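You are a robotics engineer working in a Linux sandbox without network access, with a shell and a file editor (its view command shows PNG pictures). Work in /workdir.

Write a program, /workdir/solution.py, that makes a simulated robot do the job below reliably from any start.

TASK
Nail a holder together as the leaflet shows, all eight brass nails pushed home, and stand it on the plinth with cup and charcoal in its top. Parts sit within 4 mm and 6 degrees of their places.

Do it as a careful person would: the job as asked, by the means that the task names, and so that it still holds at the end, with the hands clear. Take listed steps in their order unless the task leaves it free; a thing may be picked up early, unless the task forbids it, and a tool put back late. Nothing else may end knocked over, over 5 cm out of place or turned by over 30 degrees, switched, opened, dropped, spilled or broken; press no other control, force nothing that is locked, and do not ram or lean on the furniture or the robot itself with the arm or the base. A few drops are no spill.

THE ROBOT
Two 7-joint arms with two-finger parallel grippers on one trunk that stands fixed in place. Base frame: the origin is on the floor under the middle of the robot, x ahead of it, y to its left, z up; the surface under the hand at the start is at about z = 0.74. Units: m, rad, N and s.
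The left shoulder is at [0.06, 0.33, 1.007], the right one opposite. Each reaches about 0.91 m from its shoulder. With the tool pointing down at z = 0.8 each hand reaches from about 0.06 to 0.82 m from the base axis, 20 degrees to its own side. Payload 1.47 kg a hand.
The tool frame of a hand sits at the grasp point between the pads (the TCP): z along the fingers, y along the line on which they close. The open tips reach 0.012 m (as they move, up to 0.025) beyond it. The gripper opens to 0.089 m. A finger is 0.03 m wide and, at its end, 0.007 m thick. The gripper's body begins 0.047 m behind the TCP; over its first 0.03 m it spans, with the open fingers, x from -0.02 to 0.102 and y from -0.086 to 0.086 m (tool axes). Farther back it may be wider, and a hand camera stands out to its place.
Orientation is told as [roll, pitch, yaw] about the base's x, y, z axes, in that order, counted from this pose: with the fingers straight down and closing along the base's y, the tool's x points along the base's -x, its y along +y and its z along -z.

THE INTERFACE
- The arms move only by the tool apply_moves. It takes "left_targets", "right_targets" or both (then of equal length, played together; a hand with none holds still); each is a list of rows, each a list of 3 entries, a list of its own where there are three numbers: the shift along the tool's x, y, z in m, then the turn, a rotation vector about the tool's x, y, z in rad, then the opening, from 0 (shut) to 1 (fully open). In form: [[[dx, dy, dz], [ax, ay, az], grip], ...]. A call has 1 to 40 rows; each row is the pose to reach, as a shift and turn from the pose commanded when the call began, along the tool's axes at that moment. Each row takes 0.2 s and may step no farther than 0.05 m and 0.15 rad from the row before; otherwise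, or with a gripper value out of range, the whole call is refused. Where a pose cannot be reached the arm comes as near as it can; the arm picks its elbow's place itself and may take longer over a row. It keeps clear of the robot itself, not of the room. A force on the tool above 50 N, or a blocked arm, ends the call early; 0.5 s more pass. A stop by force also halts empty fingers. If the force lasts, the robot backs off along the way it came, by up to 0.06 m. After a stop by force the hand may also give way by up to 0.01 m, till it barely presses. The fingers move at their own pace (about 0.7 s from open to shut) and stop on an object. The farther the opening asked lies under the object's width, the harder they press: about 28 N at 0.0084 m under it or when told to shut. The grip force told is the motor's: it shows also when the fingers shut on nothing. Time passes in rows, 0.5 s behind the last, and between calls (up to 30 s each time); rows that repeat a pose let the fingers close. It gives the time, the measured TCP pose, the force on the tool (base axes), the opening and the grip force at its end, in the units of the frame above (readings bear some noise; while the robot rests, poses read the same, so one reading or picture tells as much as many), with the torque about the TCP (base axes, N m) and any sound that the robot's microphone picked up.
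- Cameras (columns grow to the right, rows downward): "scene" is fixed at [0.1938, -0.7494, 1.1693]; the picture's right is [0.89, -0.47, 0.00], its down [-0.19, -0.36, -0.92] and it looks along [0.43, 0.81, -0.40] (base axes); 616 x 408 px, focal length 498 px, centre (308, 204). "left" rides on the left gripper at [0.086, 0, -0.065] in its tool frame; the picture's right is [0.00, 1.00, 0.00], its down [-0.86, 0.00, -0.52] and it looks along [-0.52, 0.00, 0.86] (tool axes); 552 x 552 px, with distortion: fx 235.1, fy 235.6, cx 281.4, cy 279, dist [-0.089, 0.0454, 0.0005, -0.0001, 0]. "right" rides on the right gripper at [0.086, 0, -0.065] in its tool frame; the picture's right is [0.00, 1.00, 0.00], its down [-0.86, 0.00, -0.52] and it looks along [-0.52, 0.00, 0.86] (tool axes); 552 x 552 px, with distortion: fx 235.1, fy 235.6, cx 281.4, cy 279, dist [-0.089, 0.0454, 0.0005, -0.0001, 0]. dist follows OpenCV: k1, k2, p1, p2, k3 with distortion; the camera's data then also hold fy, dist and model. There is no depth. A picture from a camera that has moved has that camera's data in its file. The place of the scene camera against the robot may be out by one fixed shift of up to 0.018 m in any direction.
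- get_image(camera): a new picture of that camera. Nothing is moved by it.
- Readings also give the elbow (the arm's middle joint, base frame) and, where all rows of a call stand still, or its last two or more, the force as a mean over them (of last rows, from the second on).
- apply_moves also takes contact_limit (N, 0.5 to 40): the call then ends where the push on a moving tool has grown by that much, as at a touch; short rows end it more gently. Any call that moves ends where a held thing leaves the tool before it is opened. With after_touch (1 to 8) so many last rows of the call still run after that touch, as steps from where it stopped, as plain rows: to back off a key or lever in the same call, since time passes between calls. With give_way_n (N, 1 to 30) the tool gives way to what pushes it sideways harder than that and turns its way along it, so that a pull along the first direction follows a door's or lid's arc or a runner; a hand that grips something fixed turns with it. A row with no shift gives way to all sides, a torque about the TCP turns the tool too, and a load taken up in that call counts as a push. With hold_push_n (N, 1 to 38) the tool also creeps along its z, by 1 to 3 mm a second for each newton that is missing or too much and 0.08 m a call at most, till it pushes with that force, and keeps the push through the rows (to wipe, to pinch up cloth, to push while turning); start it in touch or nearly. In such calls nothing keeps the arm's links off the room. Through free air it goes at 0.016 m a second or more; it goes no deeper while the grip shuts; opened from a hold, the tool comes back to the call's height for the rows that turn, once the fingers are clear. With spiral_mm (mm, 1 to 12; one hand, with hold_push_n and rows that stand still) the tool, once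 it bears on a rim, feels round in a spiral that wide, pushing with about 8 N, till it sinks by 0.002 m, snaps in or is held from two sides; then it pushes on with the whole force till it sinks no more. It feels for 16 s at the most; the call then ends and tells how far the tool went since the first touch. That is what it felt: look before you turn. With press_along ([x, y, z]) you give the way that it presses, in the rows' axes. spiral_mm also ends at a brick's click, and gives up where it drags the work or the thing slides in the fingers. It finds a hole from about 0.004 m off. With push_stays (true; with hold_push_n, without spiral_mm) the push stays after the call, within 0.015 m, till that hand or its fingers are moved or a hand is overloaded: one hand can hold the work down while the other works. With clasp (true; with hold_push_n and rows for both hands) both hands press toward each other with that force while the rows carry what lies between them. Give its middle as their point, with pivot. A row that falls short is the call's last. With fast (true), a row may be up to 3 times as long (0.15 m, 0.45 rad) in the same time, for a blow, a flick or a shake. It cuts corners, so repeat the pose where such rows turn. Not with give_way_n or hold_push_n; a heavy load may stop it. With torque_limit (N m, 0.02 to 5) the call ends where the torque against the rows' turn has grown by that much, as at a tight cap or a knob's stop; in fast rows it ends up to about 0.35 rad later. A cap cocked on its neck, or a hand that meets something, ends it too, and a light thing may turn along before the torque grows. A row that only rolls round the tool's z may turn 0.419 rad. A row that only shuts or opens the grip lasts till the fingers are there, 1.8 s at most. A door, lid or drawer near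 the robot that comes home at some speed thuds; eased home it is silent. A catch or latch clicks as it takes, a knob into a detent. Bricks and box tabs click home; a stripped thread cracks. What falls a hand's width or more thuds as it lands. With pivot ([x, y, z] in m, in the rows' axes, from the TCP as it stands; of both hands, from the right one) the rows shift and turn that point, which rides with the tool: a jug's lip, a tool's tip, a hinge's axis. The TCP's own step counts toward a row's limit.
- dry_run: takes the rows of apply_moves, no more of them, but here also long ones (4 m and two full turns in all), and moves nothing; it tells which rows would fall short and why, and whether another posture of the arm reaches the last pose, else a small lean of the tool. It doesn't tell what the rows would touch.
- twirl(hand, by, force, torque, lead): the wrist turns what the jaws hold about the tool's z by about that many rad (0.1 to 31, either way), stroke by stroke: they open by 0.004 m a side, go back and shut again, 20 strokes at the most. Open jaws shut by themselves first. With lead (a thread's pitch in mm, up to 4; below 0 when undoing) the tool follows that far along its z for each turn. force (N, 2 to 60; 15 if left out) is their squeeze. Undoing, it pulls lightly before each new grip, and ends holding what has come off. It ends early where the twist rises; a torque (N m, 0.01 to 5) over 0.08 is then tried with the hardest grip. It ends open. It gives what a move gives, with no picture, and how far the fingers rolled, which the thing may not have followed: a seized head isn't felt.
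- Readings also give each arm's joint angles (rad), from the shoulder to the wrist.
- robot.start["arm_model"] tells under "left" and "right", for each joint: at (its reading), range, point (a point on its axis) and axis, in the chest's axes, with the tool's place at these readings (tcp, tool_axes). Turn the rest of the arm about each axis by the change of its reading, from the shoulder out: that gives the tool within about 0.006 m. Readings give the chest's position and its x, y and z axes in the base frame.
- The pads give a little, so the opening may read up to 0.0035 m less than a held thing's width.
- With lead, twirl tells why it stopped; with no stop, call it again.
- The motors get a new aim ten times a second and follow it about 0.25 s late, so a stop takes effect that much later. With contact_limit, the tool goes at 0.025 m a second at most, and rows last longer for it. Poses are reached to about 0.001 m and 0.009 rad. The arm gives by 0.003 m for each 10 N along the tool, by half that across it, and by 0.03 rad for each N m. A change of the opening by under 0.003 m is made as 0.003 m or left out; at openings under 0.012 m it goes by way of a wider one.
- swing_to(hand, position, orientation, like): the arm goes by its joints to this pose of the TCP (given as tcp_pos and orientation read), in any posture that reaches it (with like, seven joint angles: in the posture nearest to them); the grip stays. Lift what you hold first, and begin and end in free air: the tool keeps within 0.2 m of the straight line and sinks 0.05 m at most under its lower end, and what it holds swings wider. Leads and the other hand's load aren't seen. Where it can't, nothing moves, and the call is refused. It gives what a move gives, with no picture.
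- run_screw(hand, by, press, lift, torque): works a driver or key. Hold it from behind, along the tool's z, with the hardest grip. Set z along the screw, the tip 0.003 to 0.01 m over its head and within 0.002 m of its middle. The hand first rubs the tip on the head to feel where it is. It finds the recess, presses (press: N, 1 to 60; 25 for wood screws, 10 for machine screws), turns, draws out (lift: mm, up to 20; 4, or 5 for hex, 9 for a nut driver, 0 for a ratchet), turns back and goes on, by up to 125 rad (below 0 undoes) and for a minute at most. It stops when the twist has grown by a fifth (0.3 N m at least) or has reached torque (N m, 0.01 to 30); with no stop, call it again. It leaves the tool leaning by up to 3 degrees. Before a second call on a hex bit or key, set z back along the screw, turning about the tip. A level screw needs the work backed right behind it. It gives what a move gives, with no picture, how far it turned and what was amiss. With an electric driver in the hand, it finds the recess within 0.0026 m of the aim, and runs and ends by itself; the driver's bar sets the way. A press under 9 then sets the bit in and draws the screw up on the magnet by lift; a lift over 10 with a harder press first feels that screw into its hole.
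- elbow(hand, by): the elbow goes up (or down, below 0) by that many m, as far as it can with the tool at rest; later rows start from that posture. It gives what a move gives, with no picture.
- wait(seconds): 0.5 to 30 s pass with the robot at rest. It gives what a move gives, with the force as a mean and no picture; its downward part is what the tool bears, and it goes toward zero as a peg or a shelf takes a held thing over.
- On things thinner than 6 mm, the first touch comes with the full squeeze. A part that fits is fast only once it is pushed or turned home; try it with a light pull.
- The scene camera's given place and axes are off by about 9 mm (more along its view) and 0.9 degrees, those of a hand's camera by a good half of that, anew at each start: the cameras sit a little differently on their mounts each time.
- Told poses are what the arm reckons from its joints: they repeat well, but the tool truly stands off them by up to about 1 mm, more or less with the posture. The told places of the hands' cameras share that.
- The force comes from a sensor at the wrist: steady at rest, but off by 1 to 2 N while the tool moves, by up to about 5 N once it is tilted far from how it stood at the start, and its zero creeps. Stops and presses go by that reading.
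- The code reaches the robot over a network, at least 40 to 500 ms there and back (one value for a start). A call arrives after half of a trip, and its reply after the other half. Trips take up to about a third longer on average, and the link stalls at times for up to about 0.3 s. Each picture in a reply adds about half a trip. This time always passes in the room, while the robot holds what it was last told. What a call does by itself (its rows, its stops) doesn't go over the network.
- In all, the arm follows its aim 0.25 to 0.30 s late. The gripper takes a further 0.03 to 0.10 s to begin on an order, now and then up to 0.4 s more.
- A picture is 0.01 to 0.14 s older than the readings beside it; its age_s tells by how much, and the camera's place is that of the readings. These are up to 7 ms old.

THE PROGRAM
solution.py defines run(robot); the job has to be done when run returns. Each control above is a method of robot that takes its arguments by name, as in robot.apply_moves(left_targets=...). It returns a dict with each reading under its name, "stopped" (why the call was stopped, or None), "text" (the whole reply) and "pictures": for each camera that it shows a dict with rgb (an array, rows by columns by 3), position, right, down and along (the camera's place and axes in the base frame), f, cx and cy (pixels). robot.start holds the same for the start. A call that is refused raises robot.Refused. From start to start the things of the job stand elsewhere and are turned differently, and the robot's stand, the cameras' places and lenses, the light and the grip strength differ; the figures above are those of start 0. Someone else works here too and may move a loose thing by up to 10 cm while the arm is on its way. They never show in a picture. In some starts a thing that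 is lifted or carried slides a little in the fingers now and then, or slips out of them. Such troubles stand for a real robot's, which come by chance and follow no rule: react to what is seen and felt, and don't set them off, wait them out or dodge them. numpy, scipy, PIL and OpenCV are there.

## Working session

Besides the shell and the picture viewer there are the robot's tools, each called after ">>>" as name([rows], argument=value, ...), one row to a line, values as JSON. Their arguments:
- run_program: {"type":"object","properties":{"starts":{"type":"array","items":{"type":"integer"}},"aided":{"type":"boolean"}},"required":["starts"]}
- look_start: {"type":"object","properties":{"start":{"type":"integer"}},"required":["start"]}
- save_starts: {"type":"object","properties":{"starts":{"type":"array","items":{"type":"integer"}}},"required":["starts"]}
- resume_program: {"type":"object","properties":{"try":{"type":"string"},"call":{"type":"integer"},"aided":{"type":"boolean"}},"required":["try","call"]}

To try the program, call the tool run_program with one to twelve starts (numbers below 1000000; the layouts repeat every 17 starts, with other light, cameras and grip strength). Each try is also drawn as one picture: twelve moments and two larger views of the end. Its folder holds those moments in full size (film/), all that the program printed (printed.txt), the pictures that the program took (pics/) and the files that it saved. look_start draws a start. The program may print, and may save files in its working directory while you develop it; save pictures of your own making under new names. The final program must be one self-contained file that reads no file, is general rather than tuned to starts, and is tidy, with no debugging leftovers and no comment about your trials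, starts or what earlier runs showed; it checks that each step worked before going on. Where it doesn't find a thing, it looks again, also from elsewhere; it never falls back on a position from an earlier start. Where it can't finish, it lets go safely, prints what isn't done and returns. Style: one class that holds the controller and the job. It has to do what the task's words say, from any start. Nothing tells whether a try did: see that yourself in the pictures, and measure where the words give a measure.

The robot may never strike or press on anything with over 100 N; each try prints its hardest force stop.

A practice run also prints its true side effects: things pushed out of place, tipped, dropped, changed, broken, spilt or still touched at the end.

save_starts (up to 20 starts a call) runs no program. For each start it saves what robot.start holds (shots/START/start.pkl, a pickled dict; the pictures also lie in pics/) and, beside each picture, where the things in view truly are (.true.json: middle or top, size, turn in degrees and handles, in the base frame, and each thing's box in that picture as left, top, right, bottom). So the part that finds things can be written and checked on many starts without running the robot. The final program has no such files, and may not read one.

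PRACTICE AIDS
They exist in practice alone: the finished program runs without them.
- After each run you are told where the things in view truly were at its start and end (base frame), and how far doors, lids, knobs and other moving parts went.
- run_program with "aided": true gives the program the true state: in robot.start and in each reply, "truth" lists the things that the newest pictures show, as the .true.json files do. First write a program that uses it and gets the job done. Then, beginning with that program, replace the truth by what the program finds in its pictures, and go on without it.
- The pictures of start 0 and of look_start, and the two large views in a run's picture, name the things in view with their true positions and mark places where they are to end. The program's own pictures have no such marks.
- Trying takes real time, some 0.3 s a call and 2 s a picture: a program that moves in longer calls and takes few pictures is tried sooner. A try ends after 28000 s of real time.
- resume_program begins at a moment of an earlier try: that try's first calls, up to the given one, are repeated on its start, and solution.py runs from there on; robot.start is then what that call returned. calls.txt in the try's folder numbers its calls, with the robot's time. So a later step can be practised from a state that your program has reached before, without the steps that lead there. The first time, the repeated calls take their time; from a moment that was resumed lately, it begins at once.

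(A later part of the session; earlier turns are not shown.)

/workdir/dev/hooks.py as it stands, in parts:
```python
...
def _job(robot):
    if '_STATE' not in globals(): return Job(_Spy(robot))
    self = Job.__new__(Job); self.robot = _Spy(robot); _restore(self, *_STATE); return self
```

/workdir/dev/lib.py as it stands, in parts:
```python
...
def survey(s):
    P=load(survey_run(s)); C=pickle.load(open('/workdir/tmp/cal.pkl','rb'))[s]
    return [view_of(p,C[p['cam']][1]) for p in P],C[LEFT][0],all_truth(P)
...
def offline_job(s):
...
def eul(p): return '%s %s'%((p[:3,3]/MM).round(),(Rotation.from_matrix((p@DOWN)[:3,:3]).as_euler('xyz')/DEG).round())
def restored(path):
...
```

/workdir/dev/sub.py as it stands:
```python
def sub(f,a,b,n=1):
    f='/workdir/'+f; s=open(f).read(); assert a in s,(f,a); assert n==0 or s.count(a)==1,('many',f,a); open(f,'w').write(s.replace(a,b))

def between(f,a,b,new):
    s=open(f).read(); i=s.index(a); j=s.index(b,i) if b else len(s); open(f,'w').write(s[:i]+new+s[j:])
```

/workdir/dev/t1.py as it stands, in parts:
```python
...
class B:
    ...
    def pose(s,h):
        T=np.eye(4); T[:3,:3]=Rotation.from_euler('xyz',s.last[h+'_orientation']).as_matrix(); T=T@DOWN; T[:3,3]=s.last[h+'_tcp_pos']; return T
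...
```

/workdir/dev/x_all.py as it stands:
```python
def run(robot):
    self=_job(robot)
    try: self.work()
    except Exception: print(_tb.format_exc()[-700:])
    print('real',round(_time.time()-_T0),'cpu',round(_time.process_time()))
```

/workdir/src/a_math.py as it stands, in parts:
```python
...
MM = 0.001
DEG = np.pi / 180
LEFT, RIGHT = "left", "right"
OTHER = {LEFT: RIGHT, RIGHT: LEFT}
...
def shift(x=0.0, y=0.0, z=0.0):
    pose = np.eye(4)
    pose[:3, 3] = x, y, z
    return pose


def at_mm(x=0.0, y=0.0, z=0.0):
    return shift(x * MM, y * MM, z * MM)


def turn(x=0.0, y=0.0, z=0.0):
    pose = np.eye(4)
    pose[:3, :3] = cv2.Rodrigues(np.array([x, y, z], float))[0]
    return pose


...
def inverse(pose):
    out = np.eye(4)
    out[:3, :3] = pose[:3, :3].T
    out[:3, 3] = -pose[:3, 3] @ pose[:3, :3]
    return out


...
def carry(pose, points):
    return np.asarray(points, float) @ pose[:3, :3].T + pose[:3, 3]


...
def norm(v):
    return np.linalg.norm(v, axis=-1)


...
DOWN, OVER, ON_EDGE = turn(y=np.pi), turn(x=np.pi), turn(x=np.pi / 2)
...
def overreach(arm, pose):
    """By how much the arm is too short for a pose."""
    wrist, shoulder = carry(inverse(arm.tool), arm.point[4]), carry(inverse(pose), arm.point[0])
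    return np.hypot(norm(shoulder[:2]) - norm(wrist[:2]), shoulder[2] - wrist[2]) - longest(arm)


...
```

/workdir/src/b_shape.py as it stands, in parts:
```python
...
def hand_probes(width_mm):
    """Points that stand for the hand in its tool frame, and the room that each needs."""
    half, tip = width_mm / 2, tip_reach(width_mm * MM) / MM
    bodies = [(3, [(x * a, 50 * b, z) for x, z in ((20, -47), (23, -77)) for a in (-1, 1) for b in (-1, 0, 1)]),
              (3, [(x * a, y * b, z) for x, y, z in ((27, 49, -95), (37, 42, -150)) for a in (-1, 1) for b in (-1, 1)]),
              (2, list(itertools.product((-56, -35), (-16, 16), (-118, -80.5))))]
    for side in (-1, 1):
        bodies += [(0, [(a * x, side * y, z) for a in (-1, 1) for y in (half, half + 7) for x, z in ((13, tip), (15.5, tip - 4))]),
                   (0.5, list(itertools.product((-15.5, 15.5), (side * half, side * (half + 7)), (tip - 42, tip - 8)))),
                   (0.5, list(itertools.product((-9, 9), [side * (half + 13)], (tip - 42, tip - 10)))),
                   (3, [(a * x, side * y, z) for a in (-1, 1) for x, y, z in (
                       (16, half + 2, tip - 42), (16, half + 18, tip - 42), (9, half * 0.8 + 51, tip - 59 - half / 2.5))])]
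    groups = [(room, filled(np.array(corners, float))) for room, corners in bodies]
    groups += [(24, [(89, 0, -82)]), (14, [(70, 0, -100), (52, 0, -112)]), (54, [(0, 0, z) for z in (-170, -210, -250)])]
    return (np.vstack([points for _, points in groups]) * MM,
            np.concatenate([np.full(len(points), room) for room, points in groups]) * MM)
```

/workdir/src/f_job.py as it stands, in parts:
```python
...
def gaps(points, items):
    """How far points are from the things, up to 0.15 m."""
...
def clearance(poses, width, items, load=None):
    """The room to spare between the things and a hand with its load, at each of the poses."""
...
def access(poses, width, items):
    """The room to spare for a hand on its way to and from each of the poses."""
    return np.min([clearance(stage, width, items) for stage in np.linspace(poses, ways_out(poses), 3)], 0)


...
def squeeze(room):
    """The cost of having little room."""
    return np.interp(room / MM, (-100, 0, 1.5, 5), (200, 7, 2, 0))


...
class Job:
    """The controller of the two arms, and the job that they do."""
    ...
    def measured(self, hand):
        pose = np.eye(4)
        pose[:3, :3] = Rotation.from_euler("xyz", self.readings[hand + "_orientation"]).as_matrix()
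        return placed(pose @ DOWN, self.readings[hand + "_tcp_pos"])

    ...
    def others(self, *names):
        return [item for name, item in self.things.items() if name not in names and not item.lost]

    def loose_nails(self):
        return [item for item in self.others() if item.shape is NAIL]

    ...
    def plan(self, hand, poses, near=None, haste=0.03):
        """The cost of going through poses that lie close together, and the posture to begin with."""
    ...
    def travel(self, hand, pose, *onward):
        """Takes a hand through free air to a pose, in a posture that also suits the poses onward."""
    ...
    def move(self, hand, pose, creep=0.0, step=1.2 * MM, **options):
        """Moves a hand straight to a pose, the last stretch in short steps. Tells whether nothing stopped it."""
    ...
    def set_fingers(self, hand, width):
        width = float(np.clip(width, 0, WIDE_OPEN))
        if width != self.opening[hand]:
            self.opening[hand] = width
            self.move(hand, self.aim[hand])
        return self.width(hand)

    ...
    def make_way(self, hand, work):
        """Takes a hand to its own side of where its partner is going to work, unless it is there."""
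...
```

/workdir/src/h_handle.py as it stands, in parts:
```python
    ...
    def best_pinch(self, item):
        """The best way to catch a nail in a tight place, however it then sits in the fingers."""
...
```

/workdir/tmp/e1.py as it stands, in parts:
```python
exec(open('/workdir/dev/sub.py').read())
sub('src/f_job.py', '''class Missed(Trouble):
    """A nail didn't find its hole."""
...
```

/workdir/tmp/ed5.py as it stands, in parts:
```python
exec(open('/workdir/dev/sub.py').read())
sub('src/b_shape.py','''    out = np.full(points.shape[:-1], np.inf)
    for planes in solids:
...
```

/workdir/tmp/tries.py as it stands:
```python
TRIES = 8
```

```bash
cd /workdir && cat > dev/x_body.py <<'E'
def run(robot):
    self=_job(robot); self.survey(); J=self.things['jig'].pose; h=RIGHT
    self.make_way(LEFT,J@shift(0,0,.15)@DOWN)
    def probe(name,start,way,w=0):
        self.set_fingers(h,w*MM)
        try: self.travel(h,shift(z=.09)@start,start)
        except Trouble as e: return print(name,e)
        ok=self.move(h,start,contact_limit=3)
        if ok: ok=not self.move(h,shift(*np.array(way)*MM)@start,1,0.7*MM,contact_limit=2)
        m=self.measured(h); print(name,ok,((inverse(J)@m)[:3,3]/MM).round(1),'room %.1f'%(clearance([m],w*MM,self.others('table'))[0]/MM))
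        if ok: self.move(h,start)
        self.move(h,shift(z=.09)@start)
    for w,zs in ((16,(5,15,22,28,34,40,46,62)),(30,(28,40))):
        for z in zs:
            p=J@at_mm(82,-210,102.9-z)@DOWN
            while clearance([p],w*MM,[self.things['jig']])[0]>5*MM: p=at_mm(0,1)@p
            probe('knuckle w%d z%d'%(w,z),p,(0,26,0),w)
    for x,y in ((55,0),(86,0),(86,25),(86,38),(45,25),(45,38)):
        probe('under x%d y%d'%(x,y),J@at_mm(63.6-y+8*(y==0),-128-x,102.9-40)@turn(z=-90*DEG)@DOWN,(0,0,-27))
E
python3 dev/build.py dev/x_body.py; python3 - <<'E'
exec(open('dev/lib.py').read())
for s in range(17):
    self=offline_job(s); J=self.things['jig'].pose
    print(s,J[0,3].round(2),[((inverse(J)@self.things[k].pose)[:2,3]/MM).round() for k in ('plinth','cup','charcoal')])
E
```

```text
built 2303
unused: []
unknown attrs: []
0 0.58 [array([   0., -231.]), array([-149., -128.]), array([ -94., -427.])]
1 0.58 [array([  24., -245.]), array([ -10., -392.]), array([-123., -444.])]
2 0.53 [array([  32., -238.]), array([ 101., -380.]), array([  14., -371.])]
3 0.63 [array([  29., -210.]), array([  36., -414.]), array([ -57., -408.])]
4 0.48 [array([-178.,   18.]), array([ 116., -282.]), array([-185., -419.])]
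5 0.48 [array([  21., -236.]), array([   6., -388.]), array([  82., -406.])]
6 0.43 [array([   2., -233.]), array([  10., -364.]), array([-159., -106.])]
7 0.48 [array([  70., -386.]), array([-174., -467.]), array([-178., -169.])]
8 0.58 [array([  -3., -269.]), array([-102., -464.]), array([  81., -420.])]
9 0.53 [array([  20., -258.]), array([ 108., -432.]), array([ -79., -463.])]
10 0.58 [array([  -9., -248.]), array([ -19., -389.]), array([-171.,  -85.])]
11 0.58 [array([  40., -240.]), array([ 182., -422.]), array([ -31., -340.])]
12 0.73 [array([   8., -236.]), array([ 165., -392.]), array([  22., -416.])]
13 0.58 [array([  32., -222.]), array([  31., -336.]), array([ 181., -404.])]
14 0.63 [array([  13., -243.]), array([  17., -388.]), array([ 173., -412.])]
15 0.63 [array([  14., -233.]), array([ 118., -413.]), array([ -31., -440.])]
16 0.63 [array([ -66., -441.]), array([ 120., -413.]), array([-171., -143.])]
```

>>> run_program(starts=[4], aided=true)

```text
start 4: the program ran to its end; ended at 294 s after 103 calls; force stops 0; side effects: none; picture: runs/032_start4/film.png
truly, at the start (base frame, m): small plinth middle [0.305, 0.037, 0.76], turned -8.0 degrees; drilled side panel middle [0.359, 0.286, 0.78], turned -99.0 degrees; drilled side panel middle [0.312, 0.294, 0.78], turned -99.0 degrees; drilled keyhole panel middle [0.498, 0.289, 0.764], turned 179.0 degrees; drilled keyhole panel middle [0.5, 0.414, 0.764], turned 179.0 degrees; tin cup middle [0.602, -0.26, 0.76], turned -100.0 degrees; charcoal tablet middle [0.302, -0.4, 0.748], turned -149.0 degrees; brass dome nail middle [0.527, -0.173, 0.744], turned -132.0 degrees; brass dome nail middle [0.291, -0.293, 0.744], turned -16.0 degrees; brass dome nail middle [0.439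, -0.459, 0.744], turned 161.0 degrees; brass dome nail middle [0.533, -0.225, 0.744], turned 133.0 degrees; brass dome nail middle [0.47, -0.223, 0.744], turned 168.0 degrees; brass dome nail middle [0.441, -0.168, 0.744], turned -63.0 degrees; brass dome nail middle [0.441, -0.268, 0.744], turned 112.0 degrees; brass dome nail middle [0.668, -0.354, 0.744], turned 66.0 degrees; leaflet middle [0.699, 0.044, 0.873], turned -89.0 degrees
truly, at the end (base frame, m): small plinth middle [0.305, 0.037, 0.76], turned -8.0 degrees; drilled side panel middle [0.359, 0.286, 0.78], turned -99.0 degrees; drilled side panel middle [0.312, 0.294, 0.78], turned -99.0 degrees; drilled keyhole panel middle [0.498, 0.289, 0.764], turned 179.0 degrees; drilled keyhole panel middle [0.5, 0.414, 0.764], turned 179.0 degrees; tin cup middle [0.602, -0.26, 0.76], turned -100.0 degrees; charcoal tablet middle [0.302, -0.4, 0.748], turned -149.0 degrees; brass dome nail middle [0.527, -0.173, 0.744], turned -132.0 degrees; brass dome nail middle [0.291, -0.293, 0.744], turned -16.0 degrees; brass dome nail middle [0.439, -0.459, 0.744], turned 161.0 degrees; brass dome nail middle [0.533, -0.225, 0.744], turned 133.0 degrees; brass dome nail middle [0.47, -0.223, 0.744], turned 168.0 degrees; brass dome nail middle [0.441, -0.168, 0.744], turned -63.0 degrees; brass dome nail middle [0.441, -0.268, 0.744], turned 112.0 degrees; brass dome nail middle [0.668, -0.354, 0.744], turned 66.0 degrees; panel rest middle [0.499, 0.349, 0.75], turned -91.0 degrees
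knuckle w16 z5 True [  82.2 -156.7   97.6] room 0.8
knuckle w16 z15 True [  82.  -156.7   88.2] room -0.9
knuckle w16 z22 True [  81.5 -163.8   80.9] room -2.1
knuckle w16 z28 True [  81.8 -169.5   75.1] room -3.8
knuckle w16 z34 True [  82.5 -180.1   69.4] room -4.3
knuckle w16 z40 True [  82.2 -193.3   63. ] room -1.5
knuckle w16 z46 True [  82.3 -194.6   56.7] room -0.2
knuckle w16 z62 True [  82.1 -194.8   40.4] room 0.0
knuckle w30 z28 True [  81.9 -175.8   75.4] room -1.5
knuckle w30 z40 True [  82.1 -194.1   63.9] room -1.6
under x55 y0 False [  71.2 -182.9   35.6] room -2.7
under x86 y0 True [  71.9 -214.1   36.8] room -6.9
under x86 y25 False [  38.6 -214.    36.2] room 1.1
under x86 y38 False [  25.4 -214.1   36.2] room 6.2
under x45 y25 False [  38.2 -173.4   36.1] room 3.4
under x45 y38 False [  25.8 -172.9   35.8] room 7.5
```

```bash
cd /workdir && cat > tmp/e.py <<'E'
exec(open('/workdir/dev/sub.py').read())
between('src/b_shape.py','    bodies = [(3, [(x * a, 50','    groups = [(room','''    bodies = [(1, [(x, 50 * b, z) for x, z in ((-18, -47), (28, -47), (-25, -77), (28, -77)) for b in (-1, 0, 1)]),
              (3, [(x * a, y * b, z) for x, y, z in ((27, 49, -95), (37, 42, -150)) for a in (-1, 1) for b in (-1, 1)]),
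              (1, list(itertools.product((-53, -35), (-16, 16), (-118, -84))))]
    for side in (-1, 1):
        bodies += [(0, [(a * x, side * y, z) for a in (-1, 1) for y in (half, half + 7) for x, z in ((13, tip), (15.5, tip - 4))]),
                   (0.5, list(itertools.product((-15.5, 15.5), (side * half, side * (half + 7)), (tip - 42, tip - 8)))),
                   (0.5, list(itertools.product((-9, 9), [side * (half + 14)], (tip - 42, tip - 10)))),
                   (1.5, [(a * x, side * y, z) for a in (-1, 1) for x, y, z in (
                       (16, half + 2, tip - 42), (16, half + 18, tip - 42), (9, half * 0.75 + 54, tip - 63 - half / 2.5))])]
''')
sub('src/b_shape.py','(24, [(89, 0, -82)])','(23, [(89, 0, -84)])')
E
python3 tmp/e.py; cat > tmp/t3.py <<'E'
exec(open('dev/lib.py').read())
self=restored('runs/029_start53/state0132.pkl'); T=self.things; J=T['jig'].pose
print(eul(inverse(J)@T['leaflet'].pose@DOWN), [gaps(carry(J,[(.1,y,0)]),[T['leaflet']])[0]/.872/MM+100 for y in (-.15,-.075,0,.1)])
for lean in (0,5,8,10,12,15,20):
    p=J@at_mm(105,-75,3)@turn(y=lean*DEG)@DOWN@at_mm(z=-25)
    print(lean,[round(overreach(self.arm[h],p)/MM) for h in OTHER],[self.plan(h,[shift(z=.07)@p,p],haste=0)[0] for h in OTHER],[round(clearance([p],.03,[T[k]])[0]/MM,1) for k in ('jig','leaflet')])
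E
python3 tmp/t3.py
```

```text
[124. -12.   3.] [-0. -0. -0.] [np.float64(121.0315035547136), np.float64(121.1098349169611), np.float64(121.18816627920867), np.float64(121.29260809553868)]
0 [-101, -7] [np.float64(0.08912301758065519), inf] [np.float64(-2.3), np.float64(4.0)]
5 [-79, 12] [np.float64(0.11639095404975883), inf] [np.float64(-1.8), np.float64(3.1)]
8 [-65, 24] [np.float64(0.13435865313844497), inf] [np.float64(-1.5), np.float64(2.6)]
10 [-56, 32] [np.float64(0.1470585296870142), inf] [np.float64(0.9), np.float64(0.4)]
12 [-47, 40] [np.float64(0.1612512632585249), inf] [np.float64(2.7), np.float64(-1.4)]
15 [-33, 52] [np.float64(0.2566522371977948), inf] [np.float64(3.1), np.float64(-7.2)]
20 [-10, 73] [np.float64(1.370978354431134), inf] [np.float64(3.9), np.float64(-17.4)]
```

```bash
cd /workdir && python3 - <<'E'
exec(open('/workdir/dev/sub.py').read())
sub('src/f_job.py','(200, 7, 2, 0)','(1000, 7, 2, 0)')
E
cat > tmp/t3.py <<'E'
exec(open('dev/lib.py').read())
def lg(self,*a):
    if a[0]=='pinch?': print('      ',round(a[1],1),eul(a[2]@DOWN),a[3].round(1),a[4])
Job.log=lg
self=restored(sys.argv[1]); T=self.things; J=T['jig'].pose
n=min(self.loose_nails(),key=lambda n:norm(n.pose[:3,3]-carry(J,(.1,-.07,0)))); r=inverse(J)@n.pose; print(n.name,r[:3,3]/MM,r[:3,2])
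w=self.best_pinch(n)
if w: print([round(access((w.pose@w.grip.tool)[None],w.grip.opening,[T[k]])[0]/MM,1) for k in ('jig','leaflet')])
E
dev/T tmp/t3.py runs/029_start53/state0132.pkl -- runs/029_start70/state0666.pkl; dev/G 029_start53 140 630 150 | grep "aside\|TROUBLE\|fallen nail 0\|fetch" | cut -c1-140
```

```text
nail 6 [100.17950692 -66.88363559   4.49999997] [-0.45044864 -0.89280234  0.        ]
       14.9 [641.  97. 766.] [1. 4. 7.] [ 5.2  0.2 28.7] []
       25.1 [637. 107. 768.] [ -1. -20.  51.] [14.3  0.1 15.1] []
       32.8 [633. 108. 768.] [ -0. -14.  90.] [11.   0.  14.1] []
       57.1 [621. 105. 768.] [  8.  -0. 137.] [10.3 -0.3 35.9] []
       35.5 [636. 103. 768.] [  -0.   26. -142.] [-13.6  -0.1  23.1] []
       30.2 [634. 114. 766.] [  1.   3. -96.] [-11.4  -0.   12.5] []
       34.0 [633. 111. 767.] [ -0.   9. -89.] [-11.2   0.   13.5] []
       17.4 [643.  96. 766.] [-0.  9. -0.] [ 6.9  0.2 35.1] [np.float64(21.4)]
[np.float64(1.2), np.float64(0.9)]
nail 7 [  18.58208366 -328.82748404    4.50000006] [0.27501452 0.96144007 0.        ]
       1.9 [ 556. -152.  765.] [ 0. -0. 46.] [ 7.6 -0.1 23.6] [np.float64(1.9), np.float64(2.6)]
       0.7 [ 554. -154.  765.] [ 0. -0. 75.] [ 5.   0.  16.7] [np.float64(0.7), np.float64(1.5)]
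       1.1 [ 553. -148.  765.] [-0. -0. 90.] [10.3  0.  19.6] [np.float64(1.1), np.float64(1.8)]
       5.3 [ 563. -151.  766.] [ -0.   5. 169.] [-10.8   0.3  29.8] [np.float64(5.4), np.float64(6.1)]
       1.9 [ 557. -150.  766.] [   0.    2. -134.] [-9.8  0.1 22.6] [np.float64(1.9), np.float64(2.6)]
       0.7 [ 555. -151.  765.] [  -0.    0. -106.] [-8.  -0.  17.5] [np.float64(0.7), np.float64(1.4)]
       1.1 [ 553. -149.  765.] [ -0.   1. -90.] [-9.9 -0.  19.5] [np.float64(1.1), np.float64(1.8)]
       5.2 [ 563. -151.  765.] [ -0.  -0. -12.] [ 9.  -0.3 30.7] [np.float64(5.2), np.float64(6.0)]
[np.float64(77.3), np.float64(79.8)]
#170 355s fallen nail 0.21 [632.22 102.85 744.5] 0.91 <[631.9 104.1 744.5] [117.5 90 0]>
#170 355s aside nail 5 right 8.54 114
#176 395s TROUBLE the nail 5 isn't where it was 
#207 450s fallen nail 0.20 [600.77 14.64 744.5] 0.94 <[599.8 13.8 744.5] [12.8 90 0]>
#207 450s aside fallen nail 10 right 8.22 108
#216 496s TROUBLE the right hand missed the fallen nail 10 
#245 552s fallen nail 0.26 [636.61 17.92 744.5] 0.94 <[635.8 18.7 742] [-0 -0 -1.7]>
#249 588s TROUBLE the fallen nail 9 isn't where it was 
#277 635s fallen nail 0.21 [631.44 103.55 744.5] 0.91 <[632.3 103.7 744.5] [116.9 90 0]>
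#277 635s aside fallen nail 12 left 12.27 108
#284 680s TROUBLE the left hand met something 
#314 731s fallen nail 0.21 [632.15 103.16 744.5] 0.93 <[632.1 104.2 744.5] [117.4 90 0]>
#314 731s fetch nail 3 right 0.2 g15 left 0.1 g1
#364 818s aside fallen nail 13 left 12.08 108
#371 861s TROUBLE the left hand met something 
#401 908s fallen nail 0.21 [631.88 102.76 744.5] 0.90 <[632.3 103.9 744.5] [117.3 90 0]>
#401 908s aside fallen nail 14 left 12.27 108
#409 956s TROUBLE the left hand met something 
#437 1003s fallen nail 0.22 [630.97 103.21 744.5] 0.90 <[632.5 104 744.5] [118.7 90 0]>
#437 1003s fetch nail 1 right 0.0 g15 left 0.0 g1
#450 1039s TROUBLE the nail 1 slipped out of the right hand 
#471 1072s fallen nail 0.12 [380.24 -84.92 757.26] 0.87 <[379.2 -83.5 757.3] [103.2 90 0]>
#478 1118s TROUBLE the left hand met something 
#508 1166s fallen nail 0.22 [632.70 102.95 744.5] 0.91 <[632.2 104 744.5] [118.4 90 0]>
#508 1166s aside fallen nail 17 left 11.86 108
#516 1214s TROUBLE the left hand met something 
#546 1266s fallen nail 0.20 [632.23 102.87 744.5] 0.90 <[632.4 104 744.5] [117.9 90 0]>
#546 1266s aside fallen nail 18 left 11.54 108
#554 1314s TROUBLE the left hand met something 
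#582 1361s fallen nail 0.21 [632.23 102.94 744.5] 0.91 <[632.4 103.7 744.5] [117.1 90 0]>
#582 1361s aside fallen nail 19 left 12.34 108
#589 1406s TROUBLE the left hand met something 
#619 1451s fallen nail 0.22 [632.22 103.38 744.5] 0.90 <[632.5 103.7 744.5] [118.6 90 0]>
#619 1451s fetch fallen nail 11 right 4.5 g21 left 0.0 g1
#627 1474s TROUBLE the fallen nail 11 slipped out of the right hand 
```

```bash
cd /workdir && python3 dev/build.py dev/x_all.py tmp/tries.py && wc -l solution.py src/*.py && ls runs | tail -20
```

```text
built 2290
unused: []
unknown attrs: []
  2290 solution.py
   164 src/a_math.py
   150 src/b_shape.py
   141 src/c_parts.py
   222 src/d_view.py
   105 src/e_fallen.py
   154 src/e_nail.py
   135 src/e_ways.py
   413 src/f_job.py
   133 src/g_find.py
   159 src/h_handle.py
   254 src/i_carry.py
   200 src/j_work.py
  4520 total
028_start38
028_start39
028_start40
028_start41
028_start42
029_start43
029_start44
029_start45
029_start46
029_start47
029_start50
029_start53
029_start54
029_start56
029_start59
029_start63
029_start70
030_start16
031_start6
032_start4
```

```bash
cd /workdir && cat src/j_work.py
```

```text
    # Nailing

    def next_nail(self):
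        """The nail in a hand, or else one that is easy to take. Those on the work or near bay B go first, as they are in the way."""
        def judge(nail):
            return min([way.cost for way in self.picks(nail, nail.kind.grips)] + [10]) / 4

        bay = (self.things["jig"].pose @ BAY_B)[:3, 3]
        options = [(40 * min(norm(nail.pose[:3, 3] - bay), 0.2) - 50 * nail.pose[2, 3], nail) for nail in self.loose_nails()]
        return self.load[LEFT] or self.load[RIGHT] or self.cheapest(options, judge) or self.find_nail()

    def reseat(self, hand):
        """Passes a nail that sits badly to the other hand, so that it can be taken anew."""
        load = self.load[hand]
        self.hand_over(hand, self.cheapest([(grip.cost, grip) for grip in load.kind.between if can_pass(load.grip, grip)]))

    def set_nail(self, name, hole):
        """Sticks a nail through a hole of a keyhole panel into the side panel under it."""
        panel = self.things[name]
        mouth = panel.pose @ shift(*hole) @ OVER
        targets = [(abs(yaw) / 40, mouth @ turn(z=(side + yaw) * DEG) @ at_mm(z=-10)) for side in (-90, 90) for yaw in both_ways(15, 30)]
        hand, target = self.fetch(self.next_nail(), targets)
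        load, mouth = self.load[hand], placed(target, mouth[:3, 3])
        inward = shift(*-7 * MM * np.sign(hole[1]) * panel.pose[:3, 1])

        def at(depth):
            return mouth @ shift(z=depth * MM - NAIL_LENGTH) @ inverse(load.pose)

        # A first look tells how the nail leans, a touch on the panel how far it stands out, a second look where the hole is.
        self.make_way(OTHER[hand], at(16))
        self.travel(hand, inward @ at(-10), at(16))
        view = self.picture(hand)
        self.confirm(panel, [view], SEATED)
        self.measure_load(hand, [view], [0.01, 0.002, 0, 0.5, 0, 0], shift(*load.pose[:3, 3]))
        room = clearance([at(9)], load.width, self.others())[0]
        if abs(load.pose[1, 2]) > 0.42 or room < -MM or self.plan(hand, [at(-10), at(9)])[0] == np.inf:
            self.reseat(hand)
            raise Trouble("a nail leans too much in the fingers")
        self.move(hand, inward @ at(-10))
        if self.move(hand, inward @ at(8), 18 * MM, 0.6 * MM, contact_limit=3):
            self.move(hand, inward @ at(-10))
            self.reseat(hand)
            raise Trouble("a nail doesn't stand out of the fingers")
        touch = self.measured(hand)
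        self.move(hand, inverse(inward) @ shift(z=8 * MM) @ self.aim[hand])
        view = self.picture(hand)
        self.confirm(panel, [view], SEATED)
        point, darkness = hole_in(view, placed(mouth, carry(panel.pose, hole)))
        self.log("hole", (point - carry(panel.pose, hole)) / MM, darkness)  #dev
        if darkness < 0.1:
            raise Trouble("a nail hole isn't to be seen")
        mouth = placed(mouth, point)
        load.pose = load.pose @ shift(z=-carry(inverse(mouth) @ touch @ load.pose, NAIL_POINT)[2])
        self.measure_load(hand, [view], [0.01, 0.002, 0, 0.03, 0, 0], shift(*carry(load.pose, NAIL_POINT)))
        self.log("in hand", load.pose, "nominal", inverse(load.grip.tool))  #dev

        # Neither a lean toward the camera nor the hole in the side panel shows, so these are felt for.
        self.snapped = False
        for load.pose in [nudged(load.pose, (0, 0, 0, 0, lean * DEG, 0)) for lean in both_ways(4, 8, 12, 16) + [0]]:
            self.move(hand, at(-2.5))
            self.move(hand, at(5), 1, 0.7 * MM, contact_limit=3)
            self.log("peck", (inverse(at(5)) @ self.measured(hand))[:3, 3] / MM)  #dev
            if (at(5) - self.measured(hand))[:3, 3] @ mouth[:3, 2] < 3.2 * MM:
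                break
            self.move(hand, at(-2.5))
        else:
            self.move(hand, at(-10))
            self.reseat(hand)
            raise Trouble("a nail missed its hole")
        for mouth in [shift(*panel.pose[:3, :2] @ offset) @ mouth for offset in SPIRAL]:
            self.move(hand, at(4))
            if self.press(hand, at(15), 6) < 4.7 * MM:
                break
            self.log("peck again")  #dev
        self.press(hand, at(15), 16)
        self.log("pushed to", (inverse(mouth) @ self.held(hand).pose)[:3, 3] / MM + (0, 0, 20), self.force(hand))  #dev
        self.let_go(hand)
        self.nails_left -= 1
        self.standing = hand, placed(turn_between(self.aim[hand][:3, 2], mouth[:3, 2]) @ self.aim[hand], mouth[:3, 3])
        self.move(hand, at(-8))

    def nail(self, name, hole):
        """Sets a nail and presses on it with the shut finger tips till it snaps home."""
        if not self.standing:
            self.set_nail(name, hole)
        hand, mouth = self.standing
        leans = [(abs(lean) / 2, turn(y=lean * DEG) @ shift(lean / 3 * MM, 0, -tip_reach(0))) for lean in both_ways(7, 14, 20)]
        tips = self.cheapest(leans, lambda tips: min(self.plan(hand, [mouth @ at_mm(z=-23) @ tips, mouth @ tips])[0], 99))

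        def at(height):
            return mouth @ at_mm(z=-height) @ tips

        self.make_way(OTHER[hand], at(0))
        self.travel(hand, at(23), at(0))
        self.set_fingers(hand, 0)
        self.press(hand, at(0), 38)
        height = (at(0) - self.measured(hand))[:3, 3] @ mouth[:3, 2]
        self.log("pressed to", height / MM, self.force(hand), self.snapped)  #dev
        self.move(hand, at(30))
        if not self.snapped:
            self.set_fingers(hand, WIDE_OPEN)
            if height > 9.5 * MM or not brass_at(self.picture(hand), carry(mouth, [0, 0, HEAD_HALF - max(height, 2 * HEAD_HALF)])):
                self.standing, self.nails_left = None, self.nails_left + 1
                self.note_nail("fallen nail", mouth @ at_mm(z=-10))
                raise Trouble("a nail is loose")
            if height > 2 * HEAD_HALF + 1.5 * MM or self.variety < 2:
                raise Trouble("a nail doesn't go home")
        self.standing = None

    def join(self, name, panel, *parts):
        """Takes a nailed panel and the parts under it as one thing from now on."""
        self.note(name, KINDS[name].shape, self.things.pop(panel).pose @ inverse(FACE_PLACE))
        for part in parts:
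            del self.things[part]

    # The job

    def stand_clear(self):
        """Gets the hands into free air on their own sides."""
        for hand in sorted(OTHER, key=lambda hand: bool(self.load[hand])):
            self.withdraw(hand)
        for hand in (LEFT, RIGHT, LEFT):
            with contextlib.suppress(Trouble):
                self.make_way(hand, shift(0.45, 0, TABLE_TOP + 0.15) @ DOWN)

    def recover(self):
        """Finds what is lost, looks at what a hand holds, and lays that down if it keeps causing trouble."""
        self.stand_clear()
        for item in [item for item in self.things.values() if item.lost]:
            self.find_again(item)
        for hand, load in self.load.items():
            if load and load.shape is not NAIL:
                self.inspect(hand)
            if load and self.variety % 3 == 0:
                self.find_again(self.set_aside(load))

    def persist(self, steps):
        """Does the last step. After trouble it does so again with more variety, and first mends the placings just before it.

        Gives the trouble that is left.
        """
        placings = list(itertools.takewhile(lambda step: step[1] == self.place, steps[-2::-1]))[::-1]
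        for self.variety in range(TRIES):
            try:
                if self.variety:
                    self.recover()
                for _, step, *arguments in placings * bool(self.variety and not self.standing) + steps[-1:]:
                    step(*arguments)
                return None
            except (Trouble, self.robot.Refused, ValueError) as trouble:
                self.log("TROUBLE", trouble, "" if isinstance(trouble, Trouble) else _tb.format_exc()[-900:])  #dev
                print("T#%d" % self.robot.n, str(trouble)[:60])  #dev
                self.save("trouble")  #dev
                if self.variety == TRIES - 1:
                    return trouble

    def steps(self):
        def nailing(panel):
            return [(f"push nail {number} home in {panel}", self.nail, panel, hole) for number, hole in enumerate(HOLES, 1)]

        half = turn(z=np.pi)
        return [("find the things", self.survey),
                ("stand side panel 1 in bay A", self.place, "side panel 1", "jig", BAY_A @ SIDE_PLACES[1]),
                ("stand side panel 2 in bay A", self.place, "side panel 2", "jig", BAY_A @ SIDE_PLACES[0]),
                ("lay keyhole panel 1 on", self.place, "keyhole panel 1", "jig", BAY_A @ FACE_PLACE),
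                *nailing("keyhole panel 1"),
                ("", self.join, "trough", "keyhole panel 1", "side panel 1", "side panel 2"),
                ("turn it over into bay B", self.place, "trough", "jig", BAY_B @ OVER),
                ("lay keyhole panel 2 on", self.place, "keyhole panel 2", "jig", BAY_B @ FACE_PLACE),
                *nailing("keyhole panel 2"),
                ("", self.join, "holder", "keyhole panel 2", "trough"),
                ("", self.check, "plinth"),
                ("stand the holder on the plinth", self.place, "holder", "plinth", ON_PLINTH, half @ ON_PLINTH),
                ("hang the cup in the holder", self.place, "cup", "holder", CUP_PLACE, CUP_PLACE @ half),
                ("lay the charcoal in the cup", self.place, "charcoal", "cup", CHARCOAL_PLACE, CHARCOAL_PLACE @ half)]

    def work(self):
        steps = self.steps()
        for number in range(len(steps)):
            _ = steps[number][0]  #dev
            if number < getattr(self, "done", 0): continue  #dev
            self.log("=== STEP", _)  #dev
            trouble = self.persist(steps[:number + 1])
            if trouble:
                print(f"Stopped because {trouble}. Not done:", "; ".join(name for name, *_ in steps[number:] if name))
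                break
            self.done = number + 1; self.save("after " + _)  #dev
        else:
            print("The holder is nailed together and stands on the plinth with cup and charcoal.")
        for hand in OTHER:
            with contextlib.suppress(Trouble, self.robot.Refused):
                if self.load[hand]:
                    self.set_aside(self.load[hand])
        with contextlib.suppress(Trouble, self.robot.Refused):
            self.stand_clear()


def run(robot):
    Job(robot).work()
```

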